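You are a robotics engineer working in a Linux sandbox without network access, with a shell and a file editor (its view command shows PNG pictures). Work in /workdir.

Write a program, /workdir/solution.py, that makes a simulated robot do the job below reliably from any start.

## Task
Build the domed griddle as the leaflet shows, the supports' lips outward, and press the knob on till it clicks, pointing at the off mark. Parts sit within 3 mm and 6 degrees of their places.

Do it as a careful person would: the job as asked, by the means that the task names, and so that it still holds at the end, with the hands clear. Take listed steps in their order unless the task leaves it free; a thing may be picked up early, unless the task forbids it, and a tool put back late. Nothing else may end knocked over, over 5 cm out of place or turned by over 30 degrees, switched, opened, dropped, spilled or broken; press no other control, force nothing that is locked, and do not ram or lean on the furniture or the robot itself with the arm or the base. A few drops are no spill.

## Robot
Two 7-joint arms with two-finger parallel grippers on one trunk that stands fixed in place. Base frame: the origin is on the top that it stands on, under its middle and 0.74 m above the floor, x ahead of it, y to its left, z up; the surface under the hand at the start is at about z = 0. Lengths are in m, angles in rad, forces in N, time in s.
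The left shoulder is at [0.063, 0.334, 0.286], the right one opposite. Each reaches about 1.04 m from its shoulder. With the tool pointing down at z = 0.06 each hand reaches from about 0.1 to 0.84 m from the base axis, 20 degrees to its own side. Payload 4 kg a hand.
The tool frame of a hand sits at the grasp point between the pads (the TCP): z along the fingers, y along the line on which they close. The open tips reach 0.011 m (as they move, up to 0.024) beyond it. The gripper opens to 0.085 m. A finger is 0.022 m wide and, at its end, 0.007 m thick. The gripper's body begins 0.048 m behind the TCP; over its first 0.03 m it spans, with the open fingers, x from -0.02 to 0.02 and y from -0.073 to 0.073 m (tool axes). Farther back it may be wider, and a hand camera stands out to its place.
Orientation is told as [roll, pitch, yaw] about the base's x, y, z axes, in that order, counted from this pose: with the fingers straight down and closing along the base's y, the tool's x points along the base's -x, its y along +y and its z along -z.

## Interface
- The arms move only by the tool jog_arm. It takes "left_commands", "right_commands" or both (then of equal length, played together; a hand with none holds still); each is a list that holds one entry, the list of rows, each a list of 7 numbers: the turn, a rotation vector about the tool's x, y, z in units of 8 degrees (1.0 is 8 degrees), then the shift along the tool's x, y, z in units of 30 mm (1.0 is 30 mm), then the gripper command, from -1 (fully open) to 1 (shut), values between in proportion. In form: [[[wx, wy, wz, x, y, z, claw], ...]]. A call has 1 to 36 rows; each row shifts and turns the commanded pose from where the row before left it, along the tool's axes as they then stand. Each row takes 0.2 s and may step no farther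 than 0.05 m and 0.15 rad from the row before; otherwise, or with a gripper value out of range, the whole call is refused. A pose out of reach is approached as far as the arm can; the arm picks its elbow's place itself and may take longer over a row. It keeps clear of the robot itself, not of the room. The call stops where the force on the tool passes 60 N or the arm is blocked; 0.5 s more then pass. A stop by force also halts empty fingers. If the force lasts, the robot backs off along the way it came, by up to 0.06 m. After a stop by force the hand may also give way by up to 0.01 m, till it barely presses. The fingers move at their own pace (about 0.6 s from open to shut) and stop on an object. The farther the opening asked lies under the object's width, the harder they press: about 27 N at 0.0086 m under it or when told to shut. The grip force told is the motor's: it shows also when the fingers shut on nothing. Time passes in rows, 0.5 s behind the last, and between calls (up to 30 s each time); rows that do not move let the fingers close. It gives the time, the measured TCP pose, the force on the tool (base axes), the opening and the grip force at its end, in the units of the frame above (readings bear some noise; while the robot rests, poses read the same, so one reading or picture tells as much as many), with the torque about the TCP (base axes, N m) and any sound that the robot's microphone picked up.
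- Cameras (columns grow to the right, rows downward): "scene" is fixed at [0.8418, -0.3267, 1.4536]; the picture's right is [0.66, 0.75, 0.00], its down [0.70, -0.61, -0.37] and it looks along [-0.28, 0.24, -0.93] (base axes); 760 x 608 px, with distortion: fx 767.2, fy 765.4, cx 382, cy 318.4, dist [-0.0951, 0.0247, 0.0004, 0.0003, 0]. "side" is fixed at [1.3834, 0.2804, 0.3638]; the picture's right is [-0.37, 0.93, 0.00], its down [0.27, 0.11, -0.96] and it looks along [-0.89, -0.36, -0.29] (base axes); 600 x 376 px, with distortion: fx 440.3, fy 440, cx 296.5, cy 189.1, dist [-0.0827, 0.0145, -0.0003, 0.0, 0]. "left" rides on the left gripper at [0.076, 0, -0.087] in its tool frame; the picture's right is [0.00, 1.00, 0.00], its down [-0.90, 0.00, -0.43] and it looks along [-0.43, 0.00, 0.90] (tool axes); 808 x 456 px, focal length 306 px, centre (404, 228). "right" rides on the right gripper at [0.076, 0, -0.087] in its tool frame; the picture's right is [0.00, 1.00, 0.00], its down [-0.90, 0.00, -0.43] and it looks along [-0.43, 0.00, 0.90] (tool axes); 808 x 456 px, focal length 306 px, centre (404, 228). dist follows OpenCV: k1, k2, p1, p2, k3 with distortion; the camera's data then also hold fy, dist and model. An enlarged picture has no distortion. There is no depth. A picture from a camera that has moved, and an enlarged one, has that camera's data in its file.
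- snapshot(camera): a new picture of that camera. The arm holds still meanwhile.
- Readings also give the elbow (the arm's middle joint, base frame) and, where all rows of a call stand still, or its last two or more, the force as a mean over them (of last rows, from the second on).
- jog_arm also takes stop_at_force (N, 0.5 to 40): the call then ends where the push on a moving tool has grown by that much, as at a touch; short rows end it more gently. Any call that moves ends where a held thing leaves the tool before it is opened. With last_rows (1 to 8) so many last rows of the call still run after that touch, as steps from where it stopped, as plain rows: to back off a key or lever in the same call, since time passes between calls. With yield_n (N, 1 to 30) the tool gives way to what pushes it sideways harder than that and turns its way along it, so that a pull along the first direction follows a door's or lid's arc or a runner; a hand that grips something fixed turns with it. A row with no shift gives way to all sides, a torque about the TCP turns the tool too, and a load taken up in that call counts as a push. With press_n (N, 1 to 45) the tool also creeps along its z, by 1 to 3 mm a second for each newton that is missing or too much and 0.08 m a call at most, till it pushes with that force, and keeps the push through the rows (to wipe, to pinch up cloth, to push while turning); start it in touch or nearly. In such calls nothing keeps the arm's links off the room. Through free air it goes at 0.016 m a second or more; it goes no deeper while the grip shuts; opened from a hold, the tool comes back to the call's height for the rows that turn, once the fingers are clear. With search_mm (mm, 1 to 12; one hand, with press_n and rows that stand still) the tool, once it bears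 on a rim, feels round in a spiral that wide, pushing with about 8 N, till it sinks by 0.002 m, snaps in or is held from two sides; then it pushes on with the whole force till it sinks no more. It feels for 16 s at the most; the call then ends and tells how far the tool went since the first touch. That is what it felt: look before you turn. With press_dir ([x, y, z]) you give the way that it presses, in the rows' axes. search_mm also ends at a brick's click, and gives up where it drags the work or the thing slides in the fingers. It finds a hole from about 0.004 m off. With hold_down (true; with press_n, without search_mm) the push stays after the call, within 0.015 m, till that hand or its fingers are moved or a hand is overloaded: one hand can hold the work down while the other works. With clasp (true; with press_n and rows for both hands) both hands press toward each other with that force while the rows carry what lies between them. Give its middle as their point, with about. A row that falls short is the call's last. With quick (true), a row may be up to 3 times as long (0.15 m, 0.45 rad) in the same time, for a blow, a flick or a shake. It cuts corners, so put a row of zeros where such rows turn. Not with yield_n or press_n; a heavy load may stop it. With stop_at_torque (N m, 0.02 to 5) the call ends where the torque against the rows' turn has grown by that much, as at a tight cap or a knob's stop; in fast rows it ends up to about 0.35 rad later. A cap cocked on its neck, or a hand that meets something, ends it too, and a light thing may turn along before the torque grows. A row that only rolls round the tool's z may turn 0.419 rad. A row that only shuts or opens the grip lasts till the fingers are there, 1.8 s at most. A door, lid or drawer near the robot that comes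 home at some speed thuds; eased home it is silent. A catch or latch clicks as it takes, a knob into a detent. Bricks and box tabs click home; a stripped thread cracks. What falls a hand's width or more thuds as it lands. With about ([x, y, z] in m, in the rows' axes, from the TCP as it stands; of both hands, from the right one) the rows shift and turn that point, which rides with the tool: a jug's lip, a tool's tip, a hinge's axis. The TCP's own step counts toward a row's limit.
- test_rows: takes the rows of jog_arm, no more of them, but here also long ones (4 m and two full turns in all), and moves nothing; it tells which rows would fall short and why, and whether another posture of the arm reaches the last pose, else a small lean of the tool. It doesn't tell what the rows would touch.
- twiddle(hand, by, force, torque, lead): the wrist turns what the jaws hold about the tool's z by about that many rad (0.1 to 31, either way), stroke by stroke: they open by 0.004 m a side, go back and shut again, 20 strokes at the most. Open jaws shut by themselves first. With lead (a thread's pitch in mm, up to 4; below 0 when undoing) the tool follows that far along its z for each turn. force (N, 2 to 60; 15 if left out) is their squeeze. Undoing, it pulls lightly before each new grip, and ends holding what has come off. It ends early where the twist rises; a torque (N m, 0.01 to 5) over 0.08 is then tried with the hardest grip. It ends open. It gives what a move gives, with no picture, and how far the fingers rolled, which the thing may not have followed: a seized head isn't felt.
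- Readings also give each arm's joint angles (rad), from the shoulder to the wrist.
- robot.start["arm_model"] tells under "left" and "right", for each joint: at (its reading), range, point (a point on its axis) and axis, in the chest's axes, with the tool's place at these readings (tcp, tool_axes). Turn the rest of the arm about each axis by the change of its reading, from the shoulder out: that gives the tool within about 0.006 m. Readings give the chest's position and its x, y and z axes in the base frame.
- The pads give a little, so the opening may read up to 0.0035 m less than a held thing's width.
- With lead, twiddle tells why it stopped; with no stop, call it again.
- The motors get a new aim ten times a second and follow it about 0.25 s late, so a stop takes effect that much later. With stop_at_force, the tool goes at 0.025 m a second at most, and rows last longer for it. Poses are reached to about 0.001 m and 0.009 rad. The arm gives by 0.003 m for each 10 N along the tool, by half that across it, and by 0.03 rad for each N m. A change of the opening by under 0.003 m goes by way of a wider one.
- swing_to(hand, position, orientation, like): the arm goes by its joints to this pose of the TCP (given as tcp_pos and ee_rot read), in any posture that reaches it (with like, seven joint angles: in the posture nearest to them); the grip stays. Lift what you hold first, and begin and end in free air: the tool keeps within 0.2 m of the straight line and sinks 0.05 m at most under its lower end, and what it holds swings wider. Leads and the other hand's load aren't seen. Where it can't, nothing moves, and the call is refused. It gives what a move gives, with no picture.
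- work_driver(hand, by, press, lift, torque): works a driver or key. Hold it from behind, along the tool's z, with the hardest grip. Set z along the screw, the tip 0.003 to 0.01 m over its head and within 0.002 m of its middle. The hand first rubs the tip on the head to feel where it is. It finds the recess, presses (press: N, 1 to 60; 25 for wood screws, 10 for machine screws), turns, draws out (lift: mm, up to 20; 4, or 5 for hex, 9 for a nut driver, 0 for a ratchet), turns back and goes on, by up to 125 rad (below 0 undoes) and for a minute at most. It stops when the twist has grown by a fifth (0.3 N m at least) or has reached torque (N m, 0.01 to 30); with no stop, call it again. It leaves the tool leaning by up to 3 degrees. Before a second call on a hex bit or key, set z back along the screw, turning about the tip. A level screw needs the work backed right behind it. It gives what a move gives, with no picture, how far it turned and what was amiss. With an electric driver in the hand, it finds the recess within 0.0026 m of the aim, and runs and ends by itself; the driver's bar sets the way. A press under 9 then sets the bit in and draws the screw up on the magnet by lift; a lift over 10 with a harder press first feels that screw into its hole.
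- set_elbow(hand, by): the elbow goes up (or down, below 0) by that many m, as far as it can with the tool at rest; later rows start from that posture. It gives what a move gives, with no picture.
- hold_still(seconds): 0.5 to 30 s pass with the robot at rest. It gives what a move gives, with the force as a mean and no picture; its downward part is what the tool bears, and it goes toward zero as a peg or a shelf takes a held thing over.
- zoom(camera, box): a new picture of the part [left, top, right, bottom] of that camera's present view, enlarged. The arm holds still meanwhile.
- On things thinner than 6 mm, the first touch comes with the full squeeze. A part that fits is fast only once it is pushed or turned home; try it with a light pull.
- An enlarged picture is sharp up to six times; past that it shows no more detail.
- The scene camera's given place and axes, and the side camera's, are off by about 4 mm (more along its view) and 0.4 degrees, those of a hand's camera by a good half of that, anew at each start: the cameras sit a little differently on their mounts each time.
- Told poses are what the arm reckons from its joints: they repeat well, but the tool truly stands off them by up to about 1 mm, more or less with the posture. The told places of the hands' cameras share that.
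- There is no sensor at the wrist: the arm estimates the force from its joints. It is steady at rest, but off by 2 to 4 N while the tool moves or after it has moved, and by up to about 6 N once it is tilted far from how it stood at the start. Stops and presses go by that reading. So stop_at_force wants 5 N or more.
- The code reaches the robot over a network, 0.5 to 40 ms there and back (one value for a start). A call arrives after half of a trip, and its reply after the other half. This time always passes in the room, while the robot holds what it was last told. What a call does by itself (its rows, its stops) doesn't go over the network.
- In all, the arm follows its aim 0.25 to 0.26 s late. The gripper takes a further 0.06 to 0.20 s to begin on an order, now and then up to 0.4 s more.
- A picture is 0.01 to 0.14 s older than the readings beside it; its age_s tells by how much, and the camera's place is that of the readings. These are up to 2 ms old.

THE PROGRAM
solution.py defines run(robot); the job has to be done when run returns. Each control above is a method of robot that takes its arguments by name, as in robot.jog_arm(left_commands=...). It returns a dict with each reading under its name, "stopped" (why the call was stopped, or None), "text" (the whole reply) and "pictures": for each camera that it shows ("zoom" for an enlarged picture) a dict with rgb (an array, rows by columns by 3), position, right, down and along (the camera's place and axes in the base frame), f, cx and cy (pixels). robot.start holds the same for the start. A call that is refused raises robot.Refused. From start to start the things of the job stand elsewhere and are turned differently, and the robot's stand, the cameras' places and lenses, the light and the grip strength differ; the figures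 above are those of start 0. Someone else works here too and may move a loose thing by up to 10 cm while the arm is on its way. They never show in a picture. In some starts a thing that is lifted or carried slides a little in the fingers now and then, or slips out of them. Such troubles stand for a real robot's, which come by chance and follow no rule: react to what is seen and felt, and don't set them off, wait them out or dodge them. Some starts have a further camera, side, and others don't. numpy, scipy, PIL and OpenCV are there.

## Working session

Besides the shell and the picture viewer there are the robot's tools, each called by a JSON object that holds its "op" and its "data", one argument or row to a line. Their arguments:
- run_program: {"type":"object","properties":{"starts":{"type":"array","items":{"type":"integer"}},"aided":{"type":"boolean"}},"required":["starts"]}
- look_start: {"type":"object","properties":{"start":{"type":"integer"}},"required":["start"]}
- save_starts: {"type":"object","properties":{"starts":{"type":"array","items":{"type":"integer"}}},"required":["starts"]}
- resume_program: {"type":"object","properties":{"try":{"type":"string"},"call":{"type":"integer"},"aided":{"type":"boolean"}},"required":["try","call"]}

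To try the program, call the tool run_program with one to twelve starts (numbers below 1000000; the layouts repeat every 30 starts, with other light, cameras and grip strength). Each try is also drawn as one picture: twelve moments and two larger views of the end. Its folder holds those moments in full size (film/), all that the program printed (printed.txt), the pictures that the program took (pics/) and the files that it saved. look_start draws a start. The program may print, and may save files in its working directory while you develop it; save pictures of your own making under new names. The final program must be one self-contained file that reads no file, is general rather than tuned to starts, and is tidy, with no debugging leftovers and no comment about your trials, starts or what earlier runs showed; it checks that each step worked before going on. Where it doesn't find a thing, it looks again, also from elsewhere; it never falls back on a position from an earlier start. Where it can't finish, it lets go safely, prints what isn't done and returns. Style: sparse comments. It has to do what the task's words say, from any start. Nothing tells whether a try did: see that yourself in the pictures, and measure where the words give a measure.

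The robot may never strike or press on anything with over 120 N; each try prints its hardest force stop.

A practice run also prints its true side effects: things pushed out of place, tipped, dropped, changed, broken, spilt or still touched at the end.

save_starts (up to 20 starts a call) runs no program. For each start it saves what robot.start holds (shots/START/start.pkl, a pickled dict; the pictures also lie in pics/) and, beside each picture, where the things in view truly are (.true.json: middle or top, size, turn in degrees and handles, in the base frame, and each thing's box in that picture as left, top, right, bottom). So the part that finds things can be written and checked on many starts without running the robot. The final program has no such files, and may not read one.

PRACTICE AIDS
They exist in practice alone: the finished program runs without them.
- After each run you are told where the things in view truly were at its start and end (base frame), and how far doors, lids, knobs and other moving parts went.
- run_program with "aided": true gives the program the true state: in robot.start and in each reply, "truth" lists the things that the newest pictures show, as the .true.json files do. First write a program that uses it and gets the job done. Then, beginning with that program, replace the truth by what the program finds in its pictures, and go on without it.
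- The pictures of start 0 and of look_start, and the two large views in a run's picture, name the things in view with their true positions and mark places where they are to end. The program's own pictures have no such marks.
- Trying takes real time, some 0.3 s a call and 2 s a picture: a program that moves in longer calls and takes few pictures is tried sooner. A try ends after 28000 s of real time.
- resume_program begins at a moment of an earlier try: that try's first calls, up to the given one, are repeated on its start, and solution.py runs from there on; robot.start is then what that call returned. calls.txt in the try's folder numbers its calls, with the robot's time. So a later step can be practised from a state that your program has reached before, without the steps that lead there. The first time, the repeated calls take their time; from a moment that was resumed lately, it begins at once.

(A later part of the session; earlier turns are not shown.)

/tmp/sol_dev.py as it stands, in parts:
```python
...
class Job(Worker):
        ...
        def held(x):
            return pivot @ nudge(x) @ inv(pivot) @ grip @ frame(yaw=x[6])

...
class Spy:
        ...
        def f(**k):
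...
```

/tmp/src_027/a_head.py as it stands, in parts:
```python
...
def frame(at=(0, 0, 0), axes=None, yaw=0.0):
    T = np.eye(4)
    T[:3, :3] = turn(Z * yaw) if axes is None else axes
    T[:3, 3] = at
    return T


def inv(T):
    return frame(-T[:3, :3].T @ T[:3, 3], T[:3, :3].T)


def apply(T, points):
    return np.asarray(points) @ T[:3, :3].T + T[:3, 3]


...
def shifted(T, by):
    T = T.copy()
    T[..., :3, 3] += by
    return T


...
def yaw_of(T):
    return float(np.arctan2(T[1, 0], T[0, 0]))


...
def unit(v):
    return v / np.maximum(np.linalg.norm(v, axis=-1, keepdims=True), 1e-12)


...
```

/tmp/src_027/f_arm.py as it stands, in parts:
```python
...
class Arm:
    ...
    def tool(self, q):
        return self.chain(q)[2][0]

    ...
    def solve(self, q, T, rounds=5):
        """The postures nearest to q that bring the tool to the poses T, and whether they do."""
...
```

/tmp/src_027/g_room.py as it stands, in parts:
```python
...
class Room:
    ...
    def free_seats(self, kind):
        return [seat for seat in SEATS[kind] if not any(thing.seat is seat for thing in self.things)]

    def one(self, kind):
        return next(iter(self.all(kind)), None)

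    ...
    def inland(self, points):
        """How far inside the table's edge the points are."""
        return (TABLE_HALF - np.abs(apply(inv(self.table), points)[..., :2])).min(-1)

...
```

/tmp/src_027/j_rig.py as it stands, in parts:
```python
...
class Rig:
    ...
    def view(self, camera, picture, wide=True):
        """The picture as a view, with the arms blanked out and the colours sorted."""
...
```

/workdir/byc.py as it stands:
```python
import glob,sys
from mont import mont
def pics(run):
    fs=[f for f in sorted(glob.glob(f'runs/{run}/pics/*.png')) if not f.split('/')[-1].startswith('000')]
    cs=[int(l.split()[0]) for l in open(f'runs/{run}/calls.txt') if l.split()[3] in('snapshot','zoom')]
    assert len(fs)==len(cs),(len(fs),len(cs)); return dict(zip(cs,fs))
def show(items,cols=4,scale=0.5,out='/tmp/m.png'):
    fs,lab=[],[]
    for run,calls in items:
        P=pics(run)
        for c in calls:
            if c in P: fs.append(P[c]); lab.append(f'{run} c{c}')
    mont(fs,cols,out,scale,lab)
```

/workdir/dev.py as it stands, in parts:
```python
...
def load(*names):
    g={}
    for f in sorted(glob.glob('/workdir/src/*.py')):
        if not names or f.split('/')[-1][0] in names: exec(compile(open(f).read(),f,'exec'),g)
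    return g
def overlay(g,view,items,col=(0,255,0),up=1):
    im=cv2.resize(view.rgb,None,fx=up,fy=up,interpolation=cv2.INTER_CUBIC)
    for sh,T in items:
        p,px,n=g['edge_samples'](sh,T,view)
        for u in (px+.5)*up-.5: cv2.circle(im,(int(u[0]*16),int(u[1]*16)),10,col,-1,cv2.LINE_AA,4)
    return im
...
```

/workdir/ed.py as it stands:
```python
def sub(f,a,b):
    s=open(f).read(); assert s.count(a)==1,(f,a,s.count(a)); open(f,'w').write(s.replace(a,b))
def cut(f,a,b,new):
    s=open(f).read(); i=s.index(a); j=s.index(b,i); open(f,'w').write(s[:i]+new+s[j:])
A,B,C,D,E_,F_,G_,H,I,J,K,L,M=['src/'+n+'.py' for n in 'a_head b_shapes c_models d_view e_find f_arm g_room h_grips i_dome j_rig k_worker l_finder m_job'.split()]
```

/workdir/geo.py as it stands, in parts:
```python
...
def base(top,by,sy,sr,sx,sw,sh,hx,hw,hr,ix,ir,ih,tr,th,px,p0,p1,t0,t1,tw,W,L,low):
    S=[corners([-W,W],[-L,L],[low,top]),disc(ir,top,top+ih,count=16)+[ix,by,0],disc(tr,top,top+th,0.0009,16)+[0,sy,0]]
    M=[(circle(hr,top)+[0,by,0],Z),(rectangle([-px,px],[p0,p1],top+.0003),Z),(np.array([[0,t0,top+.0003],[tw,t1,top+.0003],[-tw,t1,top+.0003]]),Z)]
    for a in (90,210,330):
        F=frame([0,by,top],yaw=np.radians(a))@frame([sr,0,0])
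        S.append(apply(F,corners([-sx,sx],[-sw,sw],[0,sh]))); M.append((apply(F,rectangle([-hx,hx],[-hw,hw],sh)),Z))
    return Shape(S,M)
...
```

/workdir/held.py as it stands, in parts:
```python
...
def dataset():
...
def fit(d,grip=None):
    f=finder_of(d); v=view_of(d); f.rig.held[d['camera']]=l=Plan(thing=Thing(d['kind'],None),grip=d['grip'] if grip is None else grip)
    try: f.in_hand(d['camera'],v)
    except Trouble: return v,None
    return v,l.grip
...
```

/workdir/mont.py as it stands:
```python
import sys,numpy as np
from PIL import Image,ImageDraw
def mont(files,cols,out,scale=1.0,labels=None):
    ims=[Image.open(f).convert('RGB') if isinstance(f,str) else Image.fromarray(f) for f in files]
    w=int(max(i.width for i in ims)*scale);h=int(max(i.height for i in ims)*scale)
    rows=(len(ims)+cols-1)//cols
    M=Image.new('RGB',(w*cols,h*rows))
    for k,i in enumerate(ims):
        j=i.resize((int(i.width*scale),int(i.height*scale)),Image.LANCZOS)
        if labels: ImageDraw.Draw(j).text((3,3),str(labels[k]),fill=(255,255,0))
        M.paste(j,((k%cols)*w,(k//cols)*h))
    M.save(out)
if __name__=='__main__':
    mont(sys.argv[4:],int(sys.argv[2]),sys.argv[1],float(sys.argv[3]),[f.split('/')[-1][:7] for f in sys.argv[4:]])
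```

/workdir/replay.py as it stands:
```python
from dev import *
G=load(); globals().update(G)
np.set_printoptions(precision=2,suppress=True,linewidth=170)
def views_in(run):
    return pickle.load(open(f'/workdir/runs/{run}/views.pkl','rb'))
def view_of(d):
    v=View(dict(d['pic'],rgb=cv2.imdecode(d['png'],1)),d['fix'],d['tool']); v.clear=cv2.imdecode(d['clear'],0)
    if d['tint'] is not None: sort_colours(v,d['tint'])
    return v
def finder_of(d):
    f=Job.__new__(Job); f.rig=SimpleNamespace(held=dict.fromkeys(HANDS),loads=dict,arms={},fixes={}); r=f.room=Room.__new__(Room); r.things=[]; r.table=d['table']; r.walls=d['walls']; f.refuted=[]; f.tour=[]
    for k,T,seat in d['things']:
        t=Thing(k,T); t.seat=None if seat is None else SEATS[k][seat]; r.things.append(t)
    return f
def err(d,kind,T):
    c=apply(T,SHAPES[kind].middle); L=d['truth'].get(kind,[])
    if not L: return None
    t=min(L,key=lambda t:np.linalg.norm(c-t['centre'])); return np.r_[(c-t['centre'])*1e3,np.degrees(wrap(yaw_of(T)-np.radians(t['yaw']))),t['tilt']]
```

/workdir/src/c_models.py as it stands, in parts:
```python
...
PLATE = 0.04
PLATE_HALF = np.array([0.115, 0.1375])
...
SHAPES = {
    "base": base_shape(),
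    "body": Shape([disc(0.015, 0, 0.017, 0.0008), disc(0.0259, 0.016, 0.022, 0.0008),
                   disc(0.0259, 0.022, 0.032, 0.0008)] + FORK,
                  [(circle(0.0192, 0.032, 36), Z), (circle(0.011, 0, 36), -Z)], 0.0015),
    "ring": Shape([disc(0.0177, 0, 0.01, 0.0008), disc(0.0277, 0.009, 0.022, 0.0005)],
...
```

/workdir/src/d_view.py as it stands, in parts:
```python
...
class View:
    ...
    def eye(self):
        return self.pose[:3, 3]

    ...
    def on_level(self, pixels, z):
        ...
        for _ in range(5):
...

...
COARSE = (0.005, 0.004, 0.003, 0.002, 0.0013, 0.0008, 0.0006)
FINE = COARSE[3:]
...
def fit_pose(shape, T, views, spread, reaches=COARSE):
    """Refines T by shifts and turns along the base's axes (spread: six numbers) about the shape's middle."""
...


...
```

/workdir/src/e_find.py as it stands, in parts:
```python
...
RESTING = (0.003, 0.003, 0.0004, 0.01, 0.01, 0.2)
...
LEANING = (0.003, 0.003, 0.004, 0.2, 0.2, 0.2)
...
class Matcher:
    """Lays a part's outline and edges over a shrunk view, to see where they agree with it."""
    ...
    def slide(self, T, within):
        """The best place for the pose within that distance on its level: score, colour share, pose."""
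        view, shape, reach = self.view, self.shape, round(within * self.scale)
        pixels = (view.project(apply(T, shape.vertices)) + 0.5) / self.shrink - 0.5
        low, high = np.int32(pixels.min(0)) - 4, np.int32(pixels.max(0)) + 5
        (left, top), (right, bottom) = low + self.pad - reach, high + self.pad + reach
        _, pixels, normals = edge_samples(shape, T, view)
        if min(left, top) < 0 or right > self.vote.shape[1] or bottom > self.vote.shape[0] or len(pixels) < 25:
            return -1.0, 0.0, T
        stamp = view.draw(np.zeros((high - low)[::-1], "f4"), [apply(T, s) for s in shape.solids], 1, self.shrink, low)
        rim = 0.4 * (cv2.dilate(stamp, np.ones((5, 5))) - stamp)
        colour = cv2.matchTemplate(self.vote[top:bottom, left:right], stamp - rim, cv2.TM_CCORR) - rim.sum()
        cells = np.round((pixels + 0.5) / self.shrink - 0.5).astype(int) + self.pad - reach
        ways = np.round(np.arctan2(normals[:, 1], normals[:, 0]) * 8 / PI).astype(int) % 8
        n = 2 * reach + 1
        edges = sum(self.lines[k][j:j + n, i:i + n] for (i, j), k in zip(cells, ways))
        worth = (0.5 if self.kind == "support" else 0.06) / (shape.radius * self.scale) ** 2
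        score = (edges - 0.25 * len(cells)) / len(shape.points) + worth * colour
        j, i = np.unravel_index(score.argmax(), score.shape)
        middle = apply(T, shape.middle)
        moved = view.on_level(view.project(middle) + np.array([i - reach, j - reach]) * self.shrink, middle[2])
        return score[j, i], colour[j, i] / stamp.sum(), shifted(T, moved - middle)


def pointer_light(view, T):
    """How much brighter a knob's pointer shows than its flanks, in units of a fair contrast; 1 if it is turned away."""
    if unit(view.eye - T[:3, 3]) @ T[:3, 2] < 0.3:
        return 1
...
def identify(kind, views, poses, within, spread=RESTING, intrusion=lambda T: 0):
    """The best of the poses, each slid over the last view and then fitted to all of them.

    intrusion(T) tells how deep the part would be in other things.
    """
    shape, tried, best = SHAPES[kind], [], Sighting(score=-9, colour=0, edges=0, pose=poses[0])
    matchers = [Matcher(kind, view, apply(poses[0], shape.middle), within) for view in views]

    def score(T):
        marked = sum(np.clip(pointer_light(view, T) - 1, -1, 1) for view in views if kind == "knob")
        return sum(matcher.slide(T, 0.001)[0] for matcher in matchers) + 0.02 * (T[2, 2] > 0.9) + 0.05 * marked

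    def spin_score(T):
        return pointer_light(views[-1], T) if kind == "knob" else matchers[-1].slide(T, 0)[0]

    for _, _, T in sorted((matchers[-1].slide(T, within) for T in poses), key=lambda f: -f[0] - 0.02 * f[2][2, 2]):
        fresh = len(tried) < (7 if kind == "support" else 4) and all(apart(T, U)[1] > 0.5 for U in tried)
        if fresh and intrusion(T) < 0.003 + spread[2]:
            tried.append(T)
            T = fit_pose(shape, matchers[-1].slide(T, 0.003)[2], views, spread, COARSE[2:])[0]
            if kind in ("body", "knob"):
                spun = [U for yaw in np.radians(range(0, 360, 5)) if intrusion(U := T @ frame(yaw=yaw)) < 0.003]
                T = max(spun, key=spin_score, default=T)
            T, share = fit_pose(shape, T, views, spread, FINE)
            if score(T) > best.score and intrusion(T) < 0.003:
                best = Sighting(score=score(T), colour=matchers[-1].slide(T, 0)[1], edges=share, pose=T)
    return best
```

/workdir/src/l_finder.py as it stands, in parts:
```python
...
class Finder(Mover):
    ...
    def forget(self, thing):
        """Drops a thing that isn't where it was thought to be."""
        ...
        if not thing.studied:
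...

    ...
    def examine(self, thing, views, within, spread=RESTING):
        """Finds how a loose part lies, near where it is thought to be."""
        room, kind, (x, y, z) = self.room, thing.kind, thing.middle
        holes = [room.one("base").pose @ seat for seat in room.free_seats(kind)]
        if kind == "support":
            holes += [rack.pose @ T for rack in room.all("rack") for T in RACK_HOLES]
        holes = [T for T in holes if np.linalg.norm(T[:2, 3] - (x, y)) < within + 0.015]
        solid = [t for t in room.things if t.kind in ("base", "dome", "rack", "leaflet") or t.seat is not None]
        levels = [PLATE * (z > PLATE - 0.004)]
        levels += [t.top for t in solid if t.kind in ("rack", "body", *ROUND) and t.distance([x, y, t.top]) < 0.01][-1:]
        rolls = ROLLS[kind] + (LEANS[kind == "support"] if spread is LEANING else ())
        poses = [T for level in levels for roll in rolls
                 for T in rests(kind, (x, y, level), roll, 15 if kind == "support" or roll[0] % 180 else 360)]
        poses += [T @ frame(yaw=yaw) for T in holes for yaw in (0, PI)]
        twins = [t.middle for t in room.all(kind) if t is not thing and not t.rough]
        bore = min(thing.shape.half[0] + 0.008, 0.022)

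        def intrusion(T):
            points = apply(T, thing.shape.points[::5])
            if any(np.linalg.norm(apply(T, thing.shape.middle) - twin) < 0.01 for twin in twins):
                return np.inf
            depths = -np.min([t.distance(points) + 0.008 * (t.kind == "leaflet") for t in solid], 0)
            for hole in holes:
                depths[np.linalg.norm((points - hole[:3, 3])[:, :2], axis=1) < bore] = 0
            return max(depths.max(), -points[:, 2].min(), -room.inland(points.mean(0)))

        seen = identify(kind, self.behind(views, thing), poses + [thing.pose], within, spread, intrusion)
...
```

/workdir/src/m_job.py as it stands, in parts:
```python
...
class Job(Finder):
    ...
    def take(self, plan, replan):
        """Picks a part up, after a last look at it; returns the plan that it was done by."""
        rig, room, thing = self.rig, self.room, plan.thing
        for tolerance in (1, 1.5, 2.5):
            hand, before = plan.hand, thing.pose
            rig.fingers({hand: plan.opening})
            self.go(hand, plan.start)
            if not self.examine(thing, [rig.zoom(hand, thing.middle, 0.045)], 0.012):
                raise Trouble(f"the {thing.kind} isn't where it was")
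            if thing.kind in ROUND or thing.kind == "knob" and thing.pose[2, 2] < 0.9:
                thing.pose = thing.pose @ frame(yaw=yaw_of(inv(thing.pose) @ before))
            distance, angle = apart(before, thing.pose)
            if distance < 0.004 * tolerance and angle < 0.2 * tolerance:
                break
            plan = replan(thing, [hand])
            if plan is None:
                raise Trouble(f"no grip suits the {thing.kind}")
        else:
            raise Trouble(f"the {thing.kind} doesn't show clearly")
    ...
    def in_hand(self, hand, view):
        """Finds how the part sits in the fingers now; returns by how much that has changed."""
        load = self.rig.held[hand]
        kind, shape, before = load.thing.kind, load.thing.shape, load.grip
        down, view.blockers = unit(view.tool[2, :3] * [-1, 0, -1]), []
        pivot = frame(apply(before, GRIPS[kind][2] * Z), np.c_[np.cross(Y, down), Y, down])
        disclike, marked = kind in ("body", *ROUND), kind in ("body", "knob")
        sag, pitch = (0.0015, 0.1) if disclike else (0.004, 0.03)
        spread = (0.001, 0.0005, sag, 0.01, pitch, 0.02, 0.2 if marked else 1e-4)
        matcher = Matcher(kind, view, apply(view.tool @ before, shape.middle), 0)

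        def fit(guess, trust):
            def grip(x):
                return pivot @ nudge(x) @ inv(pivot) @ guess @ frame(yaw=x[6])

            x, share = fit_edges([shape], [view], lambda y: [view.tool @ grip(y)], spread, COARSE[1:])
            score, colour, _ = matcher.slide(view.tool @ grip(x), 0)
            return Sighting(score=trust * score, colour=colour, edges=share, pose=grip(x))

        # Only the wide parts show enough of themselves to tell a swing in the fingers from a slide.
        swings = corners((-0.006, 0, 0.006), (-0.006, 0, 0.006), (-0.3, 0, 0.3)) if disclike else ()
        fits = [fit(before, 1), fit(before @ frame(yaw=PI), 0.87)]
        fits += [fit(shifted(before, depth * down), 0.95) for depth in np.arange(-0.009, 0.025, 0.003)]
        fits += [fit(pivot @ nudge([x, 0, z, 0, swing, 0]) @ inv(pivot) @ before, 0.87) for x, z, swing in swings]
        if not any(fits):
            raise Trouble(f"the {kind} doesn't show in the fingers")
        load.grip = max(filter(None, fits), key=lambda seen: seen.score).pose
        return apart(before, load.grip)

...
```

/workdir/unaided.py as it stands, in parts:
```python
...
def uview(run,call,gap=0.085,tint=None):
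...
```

View /tmp/m.png

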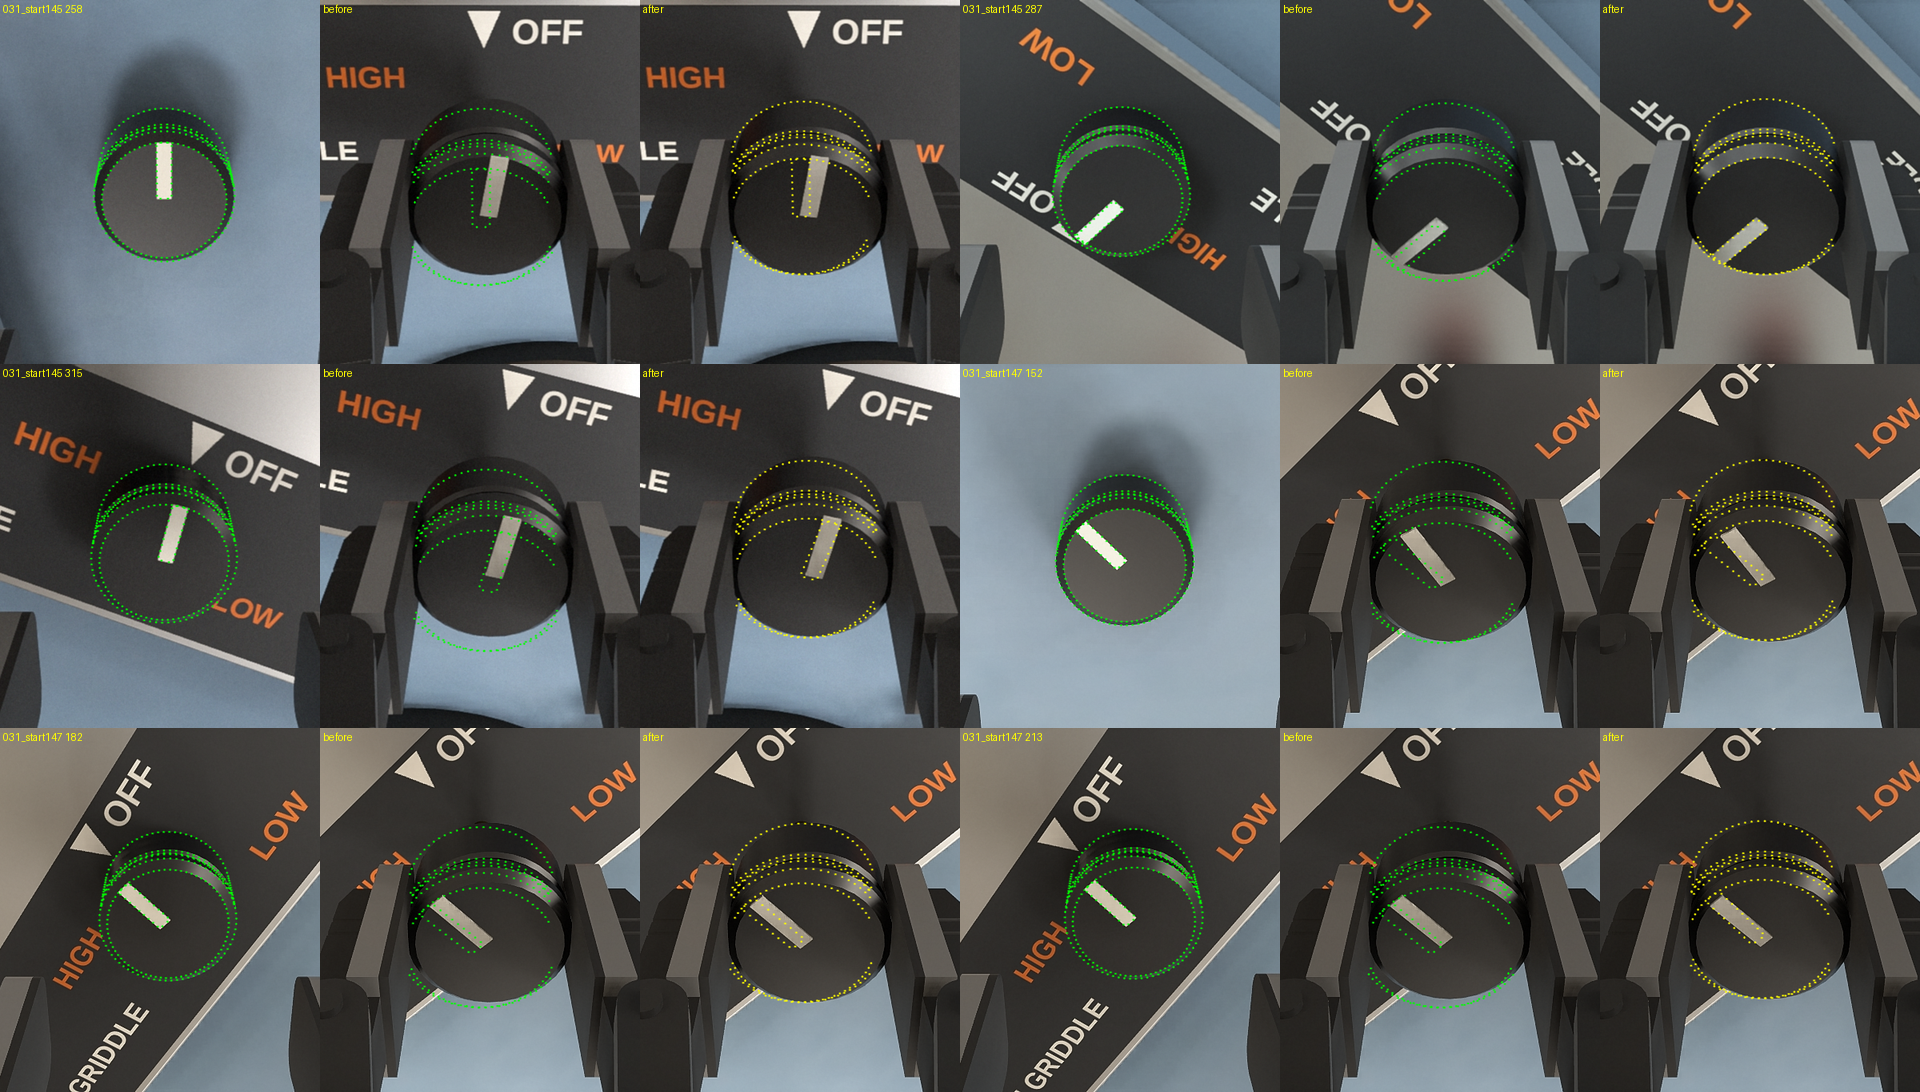

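```bash
cd /workdir && export OMP_NUM_THREADS=1 OPENBLAS_NUM_THREADS=1 && nproc && cat > t12.py <<'EOF'
from held import *
from multiprocessing import Pool
D=[d for d in dataset() if d['kind'] in sys.argv[1].split(',')]
def job(i):
    d=D[i]; out=[]
    v=view_of(d); e0=err(d,d['kind'],v.tool@d['grip'])
    if e0 is None or e0[4]>20 or np.linalg.norm(e0[:3])>12: return None
    for y in (0,6,-6,11,-11,17,-17,30):
        v,g=fit(d,d['grip']@frame(yaw=np.radians(y-e0[3])))
        out.append(np.nan if g is None else err(d,d['kind'],v.tool@g)[3])
    return d['kind'],d['run'],d['call'],e0[3],out
if __name__=='__main__':
    with Pool(8) as p: R=[r for r in p.map(job,range(len(D))) if r]
    for k in sys.argv[1].split(','):
        A=np.array([r[4] for r in R if r[0]==k]); e=np.array([r[3] for r in R if r[0]==k])
        print(k,len(A),'turn in fingers pct',np.percentile(abs(e),[50,75,90,100]))
        print(' bad(>3deg) per offset',(~(abs(A)<3)).sum(0),'median',np.nanmedian(abs(A),0))
        for r in R:
            if r[0]==k and not abs(r[4][0])<2.5: print('  ',r[1],r[2],round(r[3],1),np.round(r[4],1))
EOF
time python3 t12.py knob,body
```

```text
1
Still running in the background as job /tmp/bash_jobs.1000/8d6f18ecd703 (pid 13089).
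```

```bash
cd /workdir && export OMP_NUM_THREADS=1 OPENBLAS_NUM_THREADS=1 && ps aux | grep t12 | head -3; python3 -c "
import pickle,numpy as np
D=pickle.load(open('/tmp/held.pkl','rb')); print(np.unique([d['kind'] for d in D],return_counts=True))"; free -m; cut -c1-60 runs/031_start138/calls.txt | sed -n '20,140p' | awk '{printf "%s:%s ", $1, $4} END {print ""}'
```

```text
(array(['body', 'cap', 'knob', 'ring', 'support'], dtype='<U7'), array([ 88,  80,  78,  88, 269]))
               total        used        free      shared  buff/cache   available
Mem:            3984        1519        1792          13         927        2464
Swap:              0           0           0
20:zoom 21:jog_arm 22:jog_arm 23:jog_arm 24:jog_arm 25:swing_to 26:jog_arm 27:snapshot 28:swing_to 29:snapshot 30:zoom 31:swing_to 32:snapshot 33:zoom 34:swing_to 35:swing_to 36:zoom 37:jog_arm 38:swing_to 39:swing_to 40:zoom 41:swing_to 42:snapshot 43:zoom 44:swing_to 45:swing_to 46:zoom 47:jog_arm 48:swing_to 49:zoom 50:jog_arm 51:jog_arm 52:jog_arm 53:jog_arm 54:swing_to 55:snapshot 56:jog_arm 57:snapshot 58:zoom 59:jog_arm 60:swing_to 61:swing_to 62:snapshot 63:jog_arm 64:snapshot 65:zoom 66:jog_arm 67:jog_arm 68:jog_arm 69:jog_arm 70:jog_arm 71:jog_arm 72:snapshot 73:zoom 74:jog_arm 75:jog_arm 76:jog_arm 77:jog_arm 78:jog_arm 79:jog_arm 80:zoom 81:swing_to 82:snapshot 83:zoom 84:swing_to 85:swing_to 86:snapshot 87:zoom 88:swing_to 89:snapshot 90:zoom 91:swing_to 92:swing_to 93:zoom 94:jog_arm 95:swing_to 96:zoom 97:swing_to 98:snapshot 99:zoom 100:swing_to 101:swing_to 102:zoom 103:snapshot 104:swing_to 105:snapshot 106:zoom 107:swing_to 108:snapshot 109:zoom 110:swing_to 111:swing_to 112:zoom 113:jog_arm 114:swing_to 115:swing_to 116:zoom 117:jog_arm 118:swing_to 119:zoom 120:swing_to 121:snapshot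 122:zoom 123:swing_to 124:swing_to 125:zoom 126:jog_arm 127:swing_to 128:swing_to 129:zoom 130:jog_arm 131:jog_arm 132:jog_arm 133:jog_arm 134:swing_to 135:snapshot 136:jog_arm 137:snapshot 138:zoom 139:jog_arm 140:swing_to 
```

```bash
cd /workdir && export OMP_NUM_THREADS=1 OPENBLAS_NUM_THREADS=1 && python3 -c "
from byc import *
show([('031_start138',[20,30,33,36,40,43,46,49,58,65,73,80,83,87,90,93,96,99,102,106,109,112,116,119,122,125,129,138])],5,0.45)"; cat /tmp/bash_jobs.1000/8d6f18ecd703/stdout
```

```text
1
```

View /tmp/m.png

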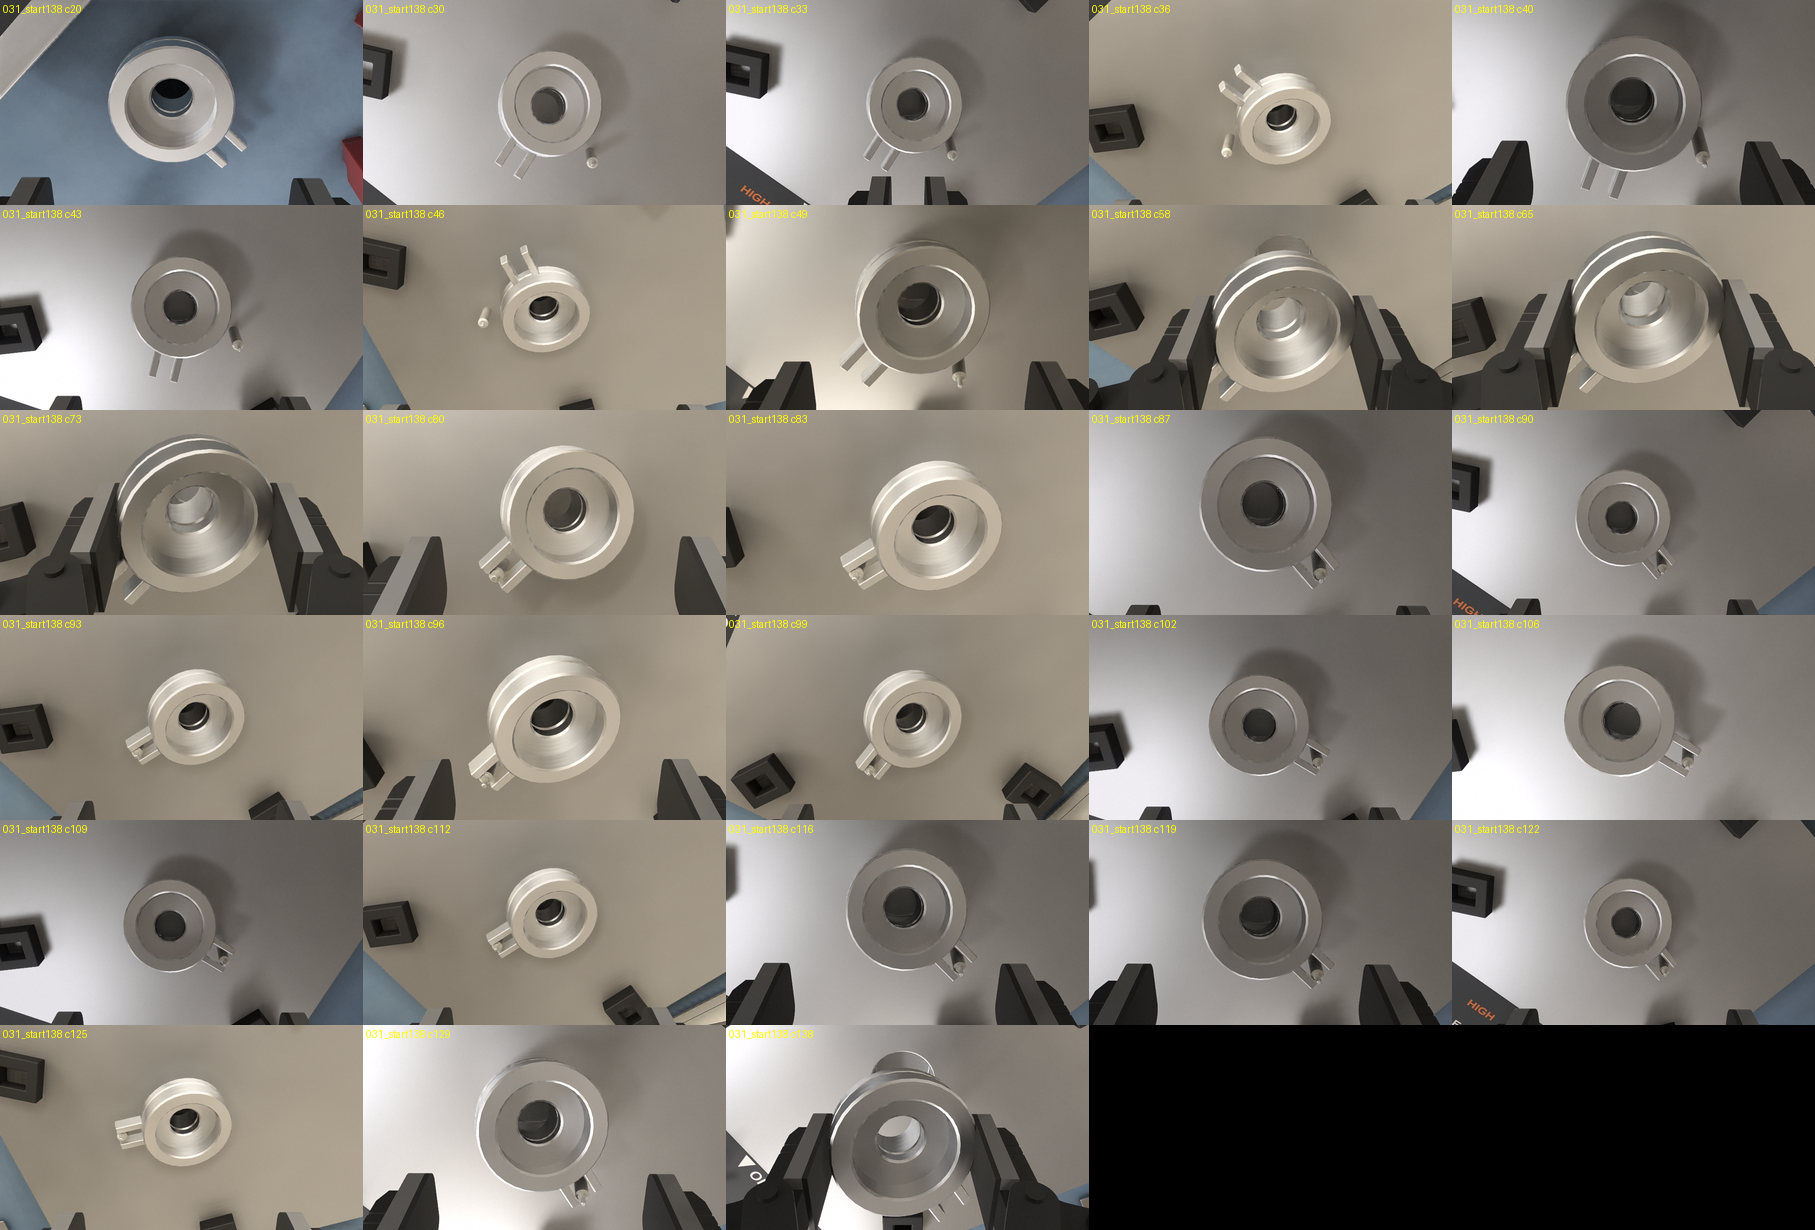

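```bash
cd /workdir && export OMP_NUM_THREADS=1 OPENBLAS_NUM_THREADS=1 && cat > t13.py <<'EOF'
from unaided import *
Bd=SHAPES['body']; run='031_start138'
ims=[];lab=[]
for calls in ([30,33,36,40,43,46,49],[80,83,87,90,93,96,99,102,106,109,112]):
    V=[uview(run,c,0.065) for c in calls]
    # triangulate picture centres
    A=sum(np.eye(3)-np.outer(d,d) for d in [unit(v.on_level(v.size/2,0.04)-v.eye) for v in V]); b=sum((np.eye(3)-np.outer(d,d))@v.eye for v,d in [(v,unit(v.on_level(v.size/2,0.04)-v.eye)) for v in V])
    c=np.linalg.solve(A,b); print('centre',c*1e3)
    best=max((fit_pose(Bd,frame((c[0],c[1],z),yaw=y),V,LEANING,COARSE) for z in (0.024,0.032) for y in np.radians(range(0,360,30))),key=lambda f:f[1])
    T=best[0]; print(T[:3,3]*1e3,'tilt',np.degrees(np.arccos(T[2,2])),'yaw',np.degrees(yaw_of(T)),best[1],[round(fit_pose(Bd,T,[v],RESTING,FINE)[1],2) for v in V])
    ims+=[overlay(G,v,[(Bd,T)])[:,180:630] for v in V[:6]]; lab+=calls[:6]
mont(ims,6,'/tmp/m.png',0.7,lab)
EOF
time python3 t13.py; cat /tmp/bash_jobs.1000/8d6f18ecd703/stdout
```

```text
centre [354.73 128.8   49.1 ]
[351.89 126.85  30.16] tilt 12.08998714413929 yaw 145.83991384994079 0.49355021119117737 [0.72, 0.65, 0.43, 0.66, 0.72, 0.47, 0.52]
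centre [352.95 122.68  42.91]
[354.65 124.51  25.58] tilt 4.148766345044104 yaw -149.20683686316414 0.2201015055179596 [0.25, 0.18, 0.24, 0.24, 0.2, 0.26, 0.24, 0.27, 0.26, 0.27, 0.18]
1
knob 78 turn in fingers pct [0.62 1.08 1.86 8.42]
 bad(>3deg) per offset [ 1  7 10 78 78 78 78 78] median [ 0.4   0.54  0.73 10.53 10.55 16.53 16.62 29.91]
   021_start20 172 -2.1 [ -4.2   4.9  -3.7  12.5 -10.8  17.5 -16.8  30.1]
body 88 turn in fingers pct [0.33 0.68 1.17 5.49]
 bad(>3deg) per offset [ 0 78 80 88 88 88 88 88] median [ 0.29  5.74  5.63 10.61 10.28 17.88 18.07 29.83]
real	0m19.834s
user	0m15.840s
sys	0m0.247s
```

View /tmp/m.png

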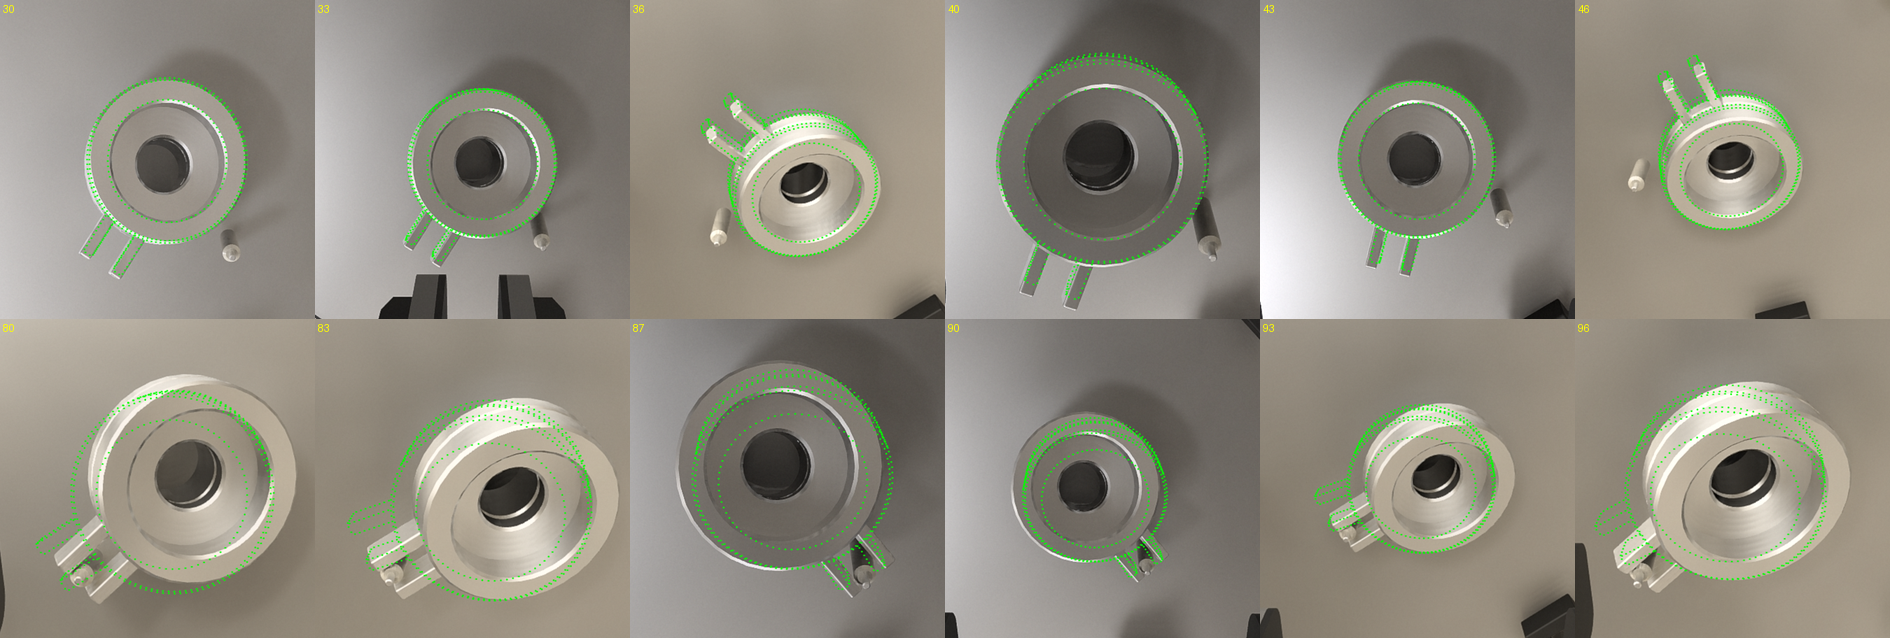

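```bash
cd /workdir && export OMP_NUM_THREADS=1 OPENBLAS_NUM_THREADS=1 && cp -r src /tmp/src_030 && python3 - <<'EOF'
from ed import *
sub(E_,'''        return score[j, i], colour[j, i] / stamp.sum(), shifted(T, moved - middle)
''','''        return score[j, i], colour[j, i] / stamp.sum(), shifted(T, moved - middle)

    def spin_score(self, T):
        """How well a knob's pointer, or a body's fork, lies on the view."""
        return pointer_light(self.view, T) if self.kind == "knob" else self.slide(T, 0)[0]
''')
sub(E_,'''    def spin_score(T):
        return pointer_light(views[-1], T) if kind == "knob" else matchers[-1].slide(T, 0)[0]

''','')
sub(E_,"key=spin_score, default=T)","key=matchers[-1].spin_score, default=T)")
sub(M,'''        load.grip = max(filter(None, fits), key=lambda seen: seen.score).pose
''','''        best = max(filter(None, fits), key=lambda seen: seen.score)
        if marked:
            spun = [best.pose @ frame(yaw=yaw) for yaw in np.radians(sorted(range(-30, 31, 2), key=abs))]
            best = fit(max(spun, key=lambda grip: matcher.spin_score(view.tool @ grip)), 1) or best
        load.grip = best.pose
''')
EOF
sed -i 's/for y in (0,6,-6,11,-11,17,-17,30)/for y in (0,6,-11,17)/; s/Pool(8)/Pool(1)/' t12.py && time python3 t12.py knob,body
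```

```text
Still running in the background as job /tmp/bash_jobs.1000/c540567d238c (pid 13195).
```

```bash
cd /workdir && python3 - <<'EOF'
from ed import *
sub(L,'''        room, kind, (x, y, z) = self.room, thing.kind, thing.middle
        holes = [room.one("base").pose @ seat for seat in room.free_seats(kind)]
''','''        room, base, kind, (x, y, z) = self.room, self.room.one("base"), thing.kind, thing.middle
        holes = [base.pose @ seat for seat in room.free_seats(kind)]
''')
sub(L,'''        levels = [PLATE * (z > PLATE - 0.004)]
''','''        inset = (PLATE_HALF - np.abs(apply(inv(base.pose), thing.middle)[:2])).min()
        levels = [0] if z < PLATE - 0.004 or inset < -within else [PLATE] if inset > within else [0, PLATE]
''')
sub(L,'''            return max(depths.max(), -points[:, 2].min(), -room.inland(points.mean(0)))
''','''            depth = max(depths.max(), -points[:, 2].min())
            return max(depth, -depth - 0.007, -room.inland(points.mean(0)))
''')
sub(E_,"intrusion(T) tells how deep the part would be in other things.","intrusion(T) tells how deep the part would be in other things, or how far it would float.")
sub(M,'''0.045)], 0.012):
                raise''','''0.045)], 0.012):
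                if len(thing.trail) > 1:
                    self.forget(thing)
                raise''')
EOF
cut -c1-60 runs/031_start142/calls.txt | sed -n '95,175p' | awk '{printf "%s:%s ", $1, $4} END {print ""}'; cat runs/031_start142/printed.txt | uniq -c | head -30; sleep 200; cat /tmp/bash_jobs.1000/c540567d238c/stdout
```

```text
95:snapshot 96:jog_arm 97:snapshot 98:zoom 99:jog_arm 100:jog_arm 101:jog_arm 102:jog_arm 103:jog_arm 104:jog_arm 105:zoom 106:swing_to 107:swing_to 108:snapshot 109:zoom 110:jog_arm 111:swing_to 112:zoom 113:jog_arm 114:jog_arm 115:jog_arm 116:jog_arm 117:swing_to 118:swing_to 119:snapshot 120:jog_arm 121:snapshot 122:zoom 123:jog_arm 124:jog_arm 125:jog_arm 126:jog_arm 127:jog_arm 128:zoom 129:swing_to 130:snapshot 131:zoom 132:jog_arm 133:swing_to 134:zoom 135:jog_arm 136:jog_arm 137:jog_arm 138:jog_arm 139:swing_to 140:swing_to 141:swing_to 142:snapshot 143:jog_arm 144:snapshot 145:zoom 146:jog_arm 147:swing_to 148:jog_arm 149:jog_arm 150:jog_arm 151:jog_arm 152:swing_to 153:snapshot 154:zoom 155:swing_to 156:swing_to 157:zoom 158:jog_arm 159:swing_to 160:swing_to 161:zoom 162:swing_to 163:snapshot 164:zoom 165:swing_to 166:swing_to 167:zoom 168:jog_arm 169:swing_to 170:swing_to 171:zoom 172:jog_arm 173:swing_to 174:zoom 175:swing_to 
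      1 Trouble: the support doesn't show in the fingers
      9 Trouble: the support isn't where it was
      1 Trouble: no grip suits the support
      1 Trouble: the support isn't where it was
      2 Trouble: no grip suits the support
      3 Trouble: the support isn't where it was
      1 Trouble: no grip suits the support
      3 Trouble: the support isn't where it was
      1 Trouble: no grip suits the support
      5 Trouble: the support isn't where it was
      2 Trouble: no grip suits the support
      1 Trouble: the support isn't where it was
      1 Not done: support, knob, dome
knob 78 turn in fingers pct [0.62 1.08 1.86 8.42]
 bad(>3deg) per offset [4 3 5 4] median [0.42 0.4  0.42 0.4 ]
   017_start20 170 -3.4 [-4.7 -4.7 -4.9 -5.3]
   021_start20 172 -2.1 [-3.8 -2.2 -7.3 -4.6]
   022_start20 168 -1.6 [-3.5 -3.8 -4.2 -3.4]
   025_start110 167 -0.7 [-3.5 -3.3 -4.  -3.2]
body 88 turn in fingers pct [0.33 0.68 1.17 5.49]
 bad(>3deg) per offset [4 5 6 8] median [0.32 0.33 0.31 0.35]
   018_start5 51 0.2 [17.9  0.6  0.6  0.6]
   019_start4 28 -2.6 [ 20.    9.8 -10.1  19.8]
   021_start22 31 -5.5 [-5.8 -5.8 -5.7 -5.8]
   023_start64 28 -0.1 [12.  10.6 -8.4 30.7]
```

```bash
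cd /workdir && export OMP_NUM_THREADS=1 OPENBLAS_NUM_THREADS=1 && cat > t14.py <<'EOF'
from held import *
ims=[];lab=[]
for d in dataset():
    if (d['run'],d['call']) in [('017_start20',170),('021_start20',172),('022_start20',168),('025_start110',167),('018_start5',51),('019_start4',28),('021_start22',31),('023_start64',28)]:
        v,g=fit(d); sh=SHAPES[d['kind']]; v.blockers=[]
        m=Matcher(d['kind'],v,apply(v.tool@g,sh.middle),0); e=err(d,d['kind'],v.tool@g)
        print(d['run'],d['call'],e,np.round([m.spin_score(v.tool@g@frame(yaw=np.radians(y-e[3]))) for y in range(-24,25,4)],3))
        ims+=[overlay(G,v,[(sh,v.tool@g)],(255,255,0))[:,170:630]]; lab+=[f"{d['run']} {d['call']}"]
mont(ims,4,'/tmp/m.png',1,lab)
EOF
python3 t14.py
```

```text
017_start20 170 [-1.48 -0.99  0.06 -4.64  0.  ] [-0.25  0.77  2.08  3.39  4.24  4.54  4.18  3.31  1.89  0.46 -0.58 -1.26 -1.49]
018_start5 51 [ 1.05 -1.56  1.29 17.89  0.  ] [0.13 0.13 0.13 0.12 0.13 0.13 0.13 0.13 0.12 0.13 0.13 0.13 0.12]
019_start4 28 [1.57 1.34 1.08 9.87 1.  ] [0.04 0.05 0.05 0.05 0.05 0.04 0.05 0.05 0.05 0.05 0.04 0.05 0.05]
021_start20 172 [ 0.02  0.05  6.85 -0.93  0.  ] [-1.08 -0.27  1.02  2.83  4.04  4.84  5.29  4.39  3.59  1.91  0.28 -0.75 -1.47]
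021_start22 31 [-0.02  0.11  0.5  -5.76  0.  ] [0.07 0.07 0.07 0.07 0.07 0.08 0.08 0.07 0.08 0.07 0.07 0.07 0.07]
022_start20 168 [-1.16 -0.48  0.07 -3.02  0.  ] [-0.4   0.43  1.54  2.68  3.42  3.7   3.46  2.8   1.64  0.43 -0.41 -1.   -1.19]
023_start64 28 [ 1.67  0.81  0.6  11.97  0.  ] [0.03 0.03 0.04 0.03 0.04 0.03 0.03 0.04 0.03 0.04 0.03 0.03 0.04]
025_start110 167 [-0.25 -1.28  0.06 -3.64  1.  ] [-0.24  0.45  1.35  2.32  3.02  3.32  3.15  2.58  1.58  0.48 -0.38 -0.93 -1.14]
```

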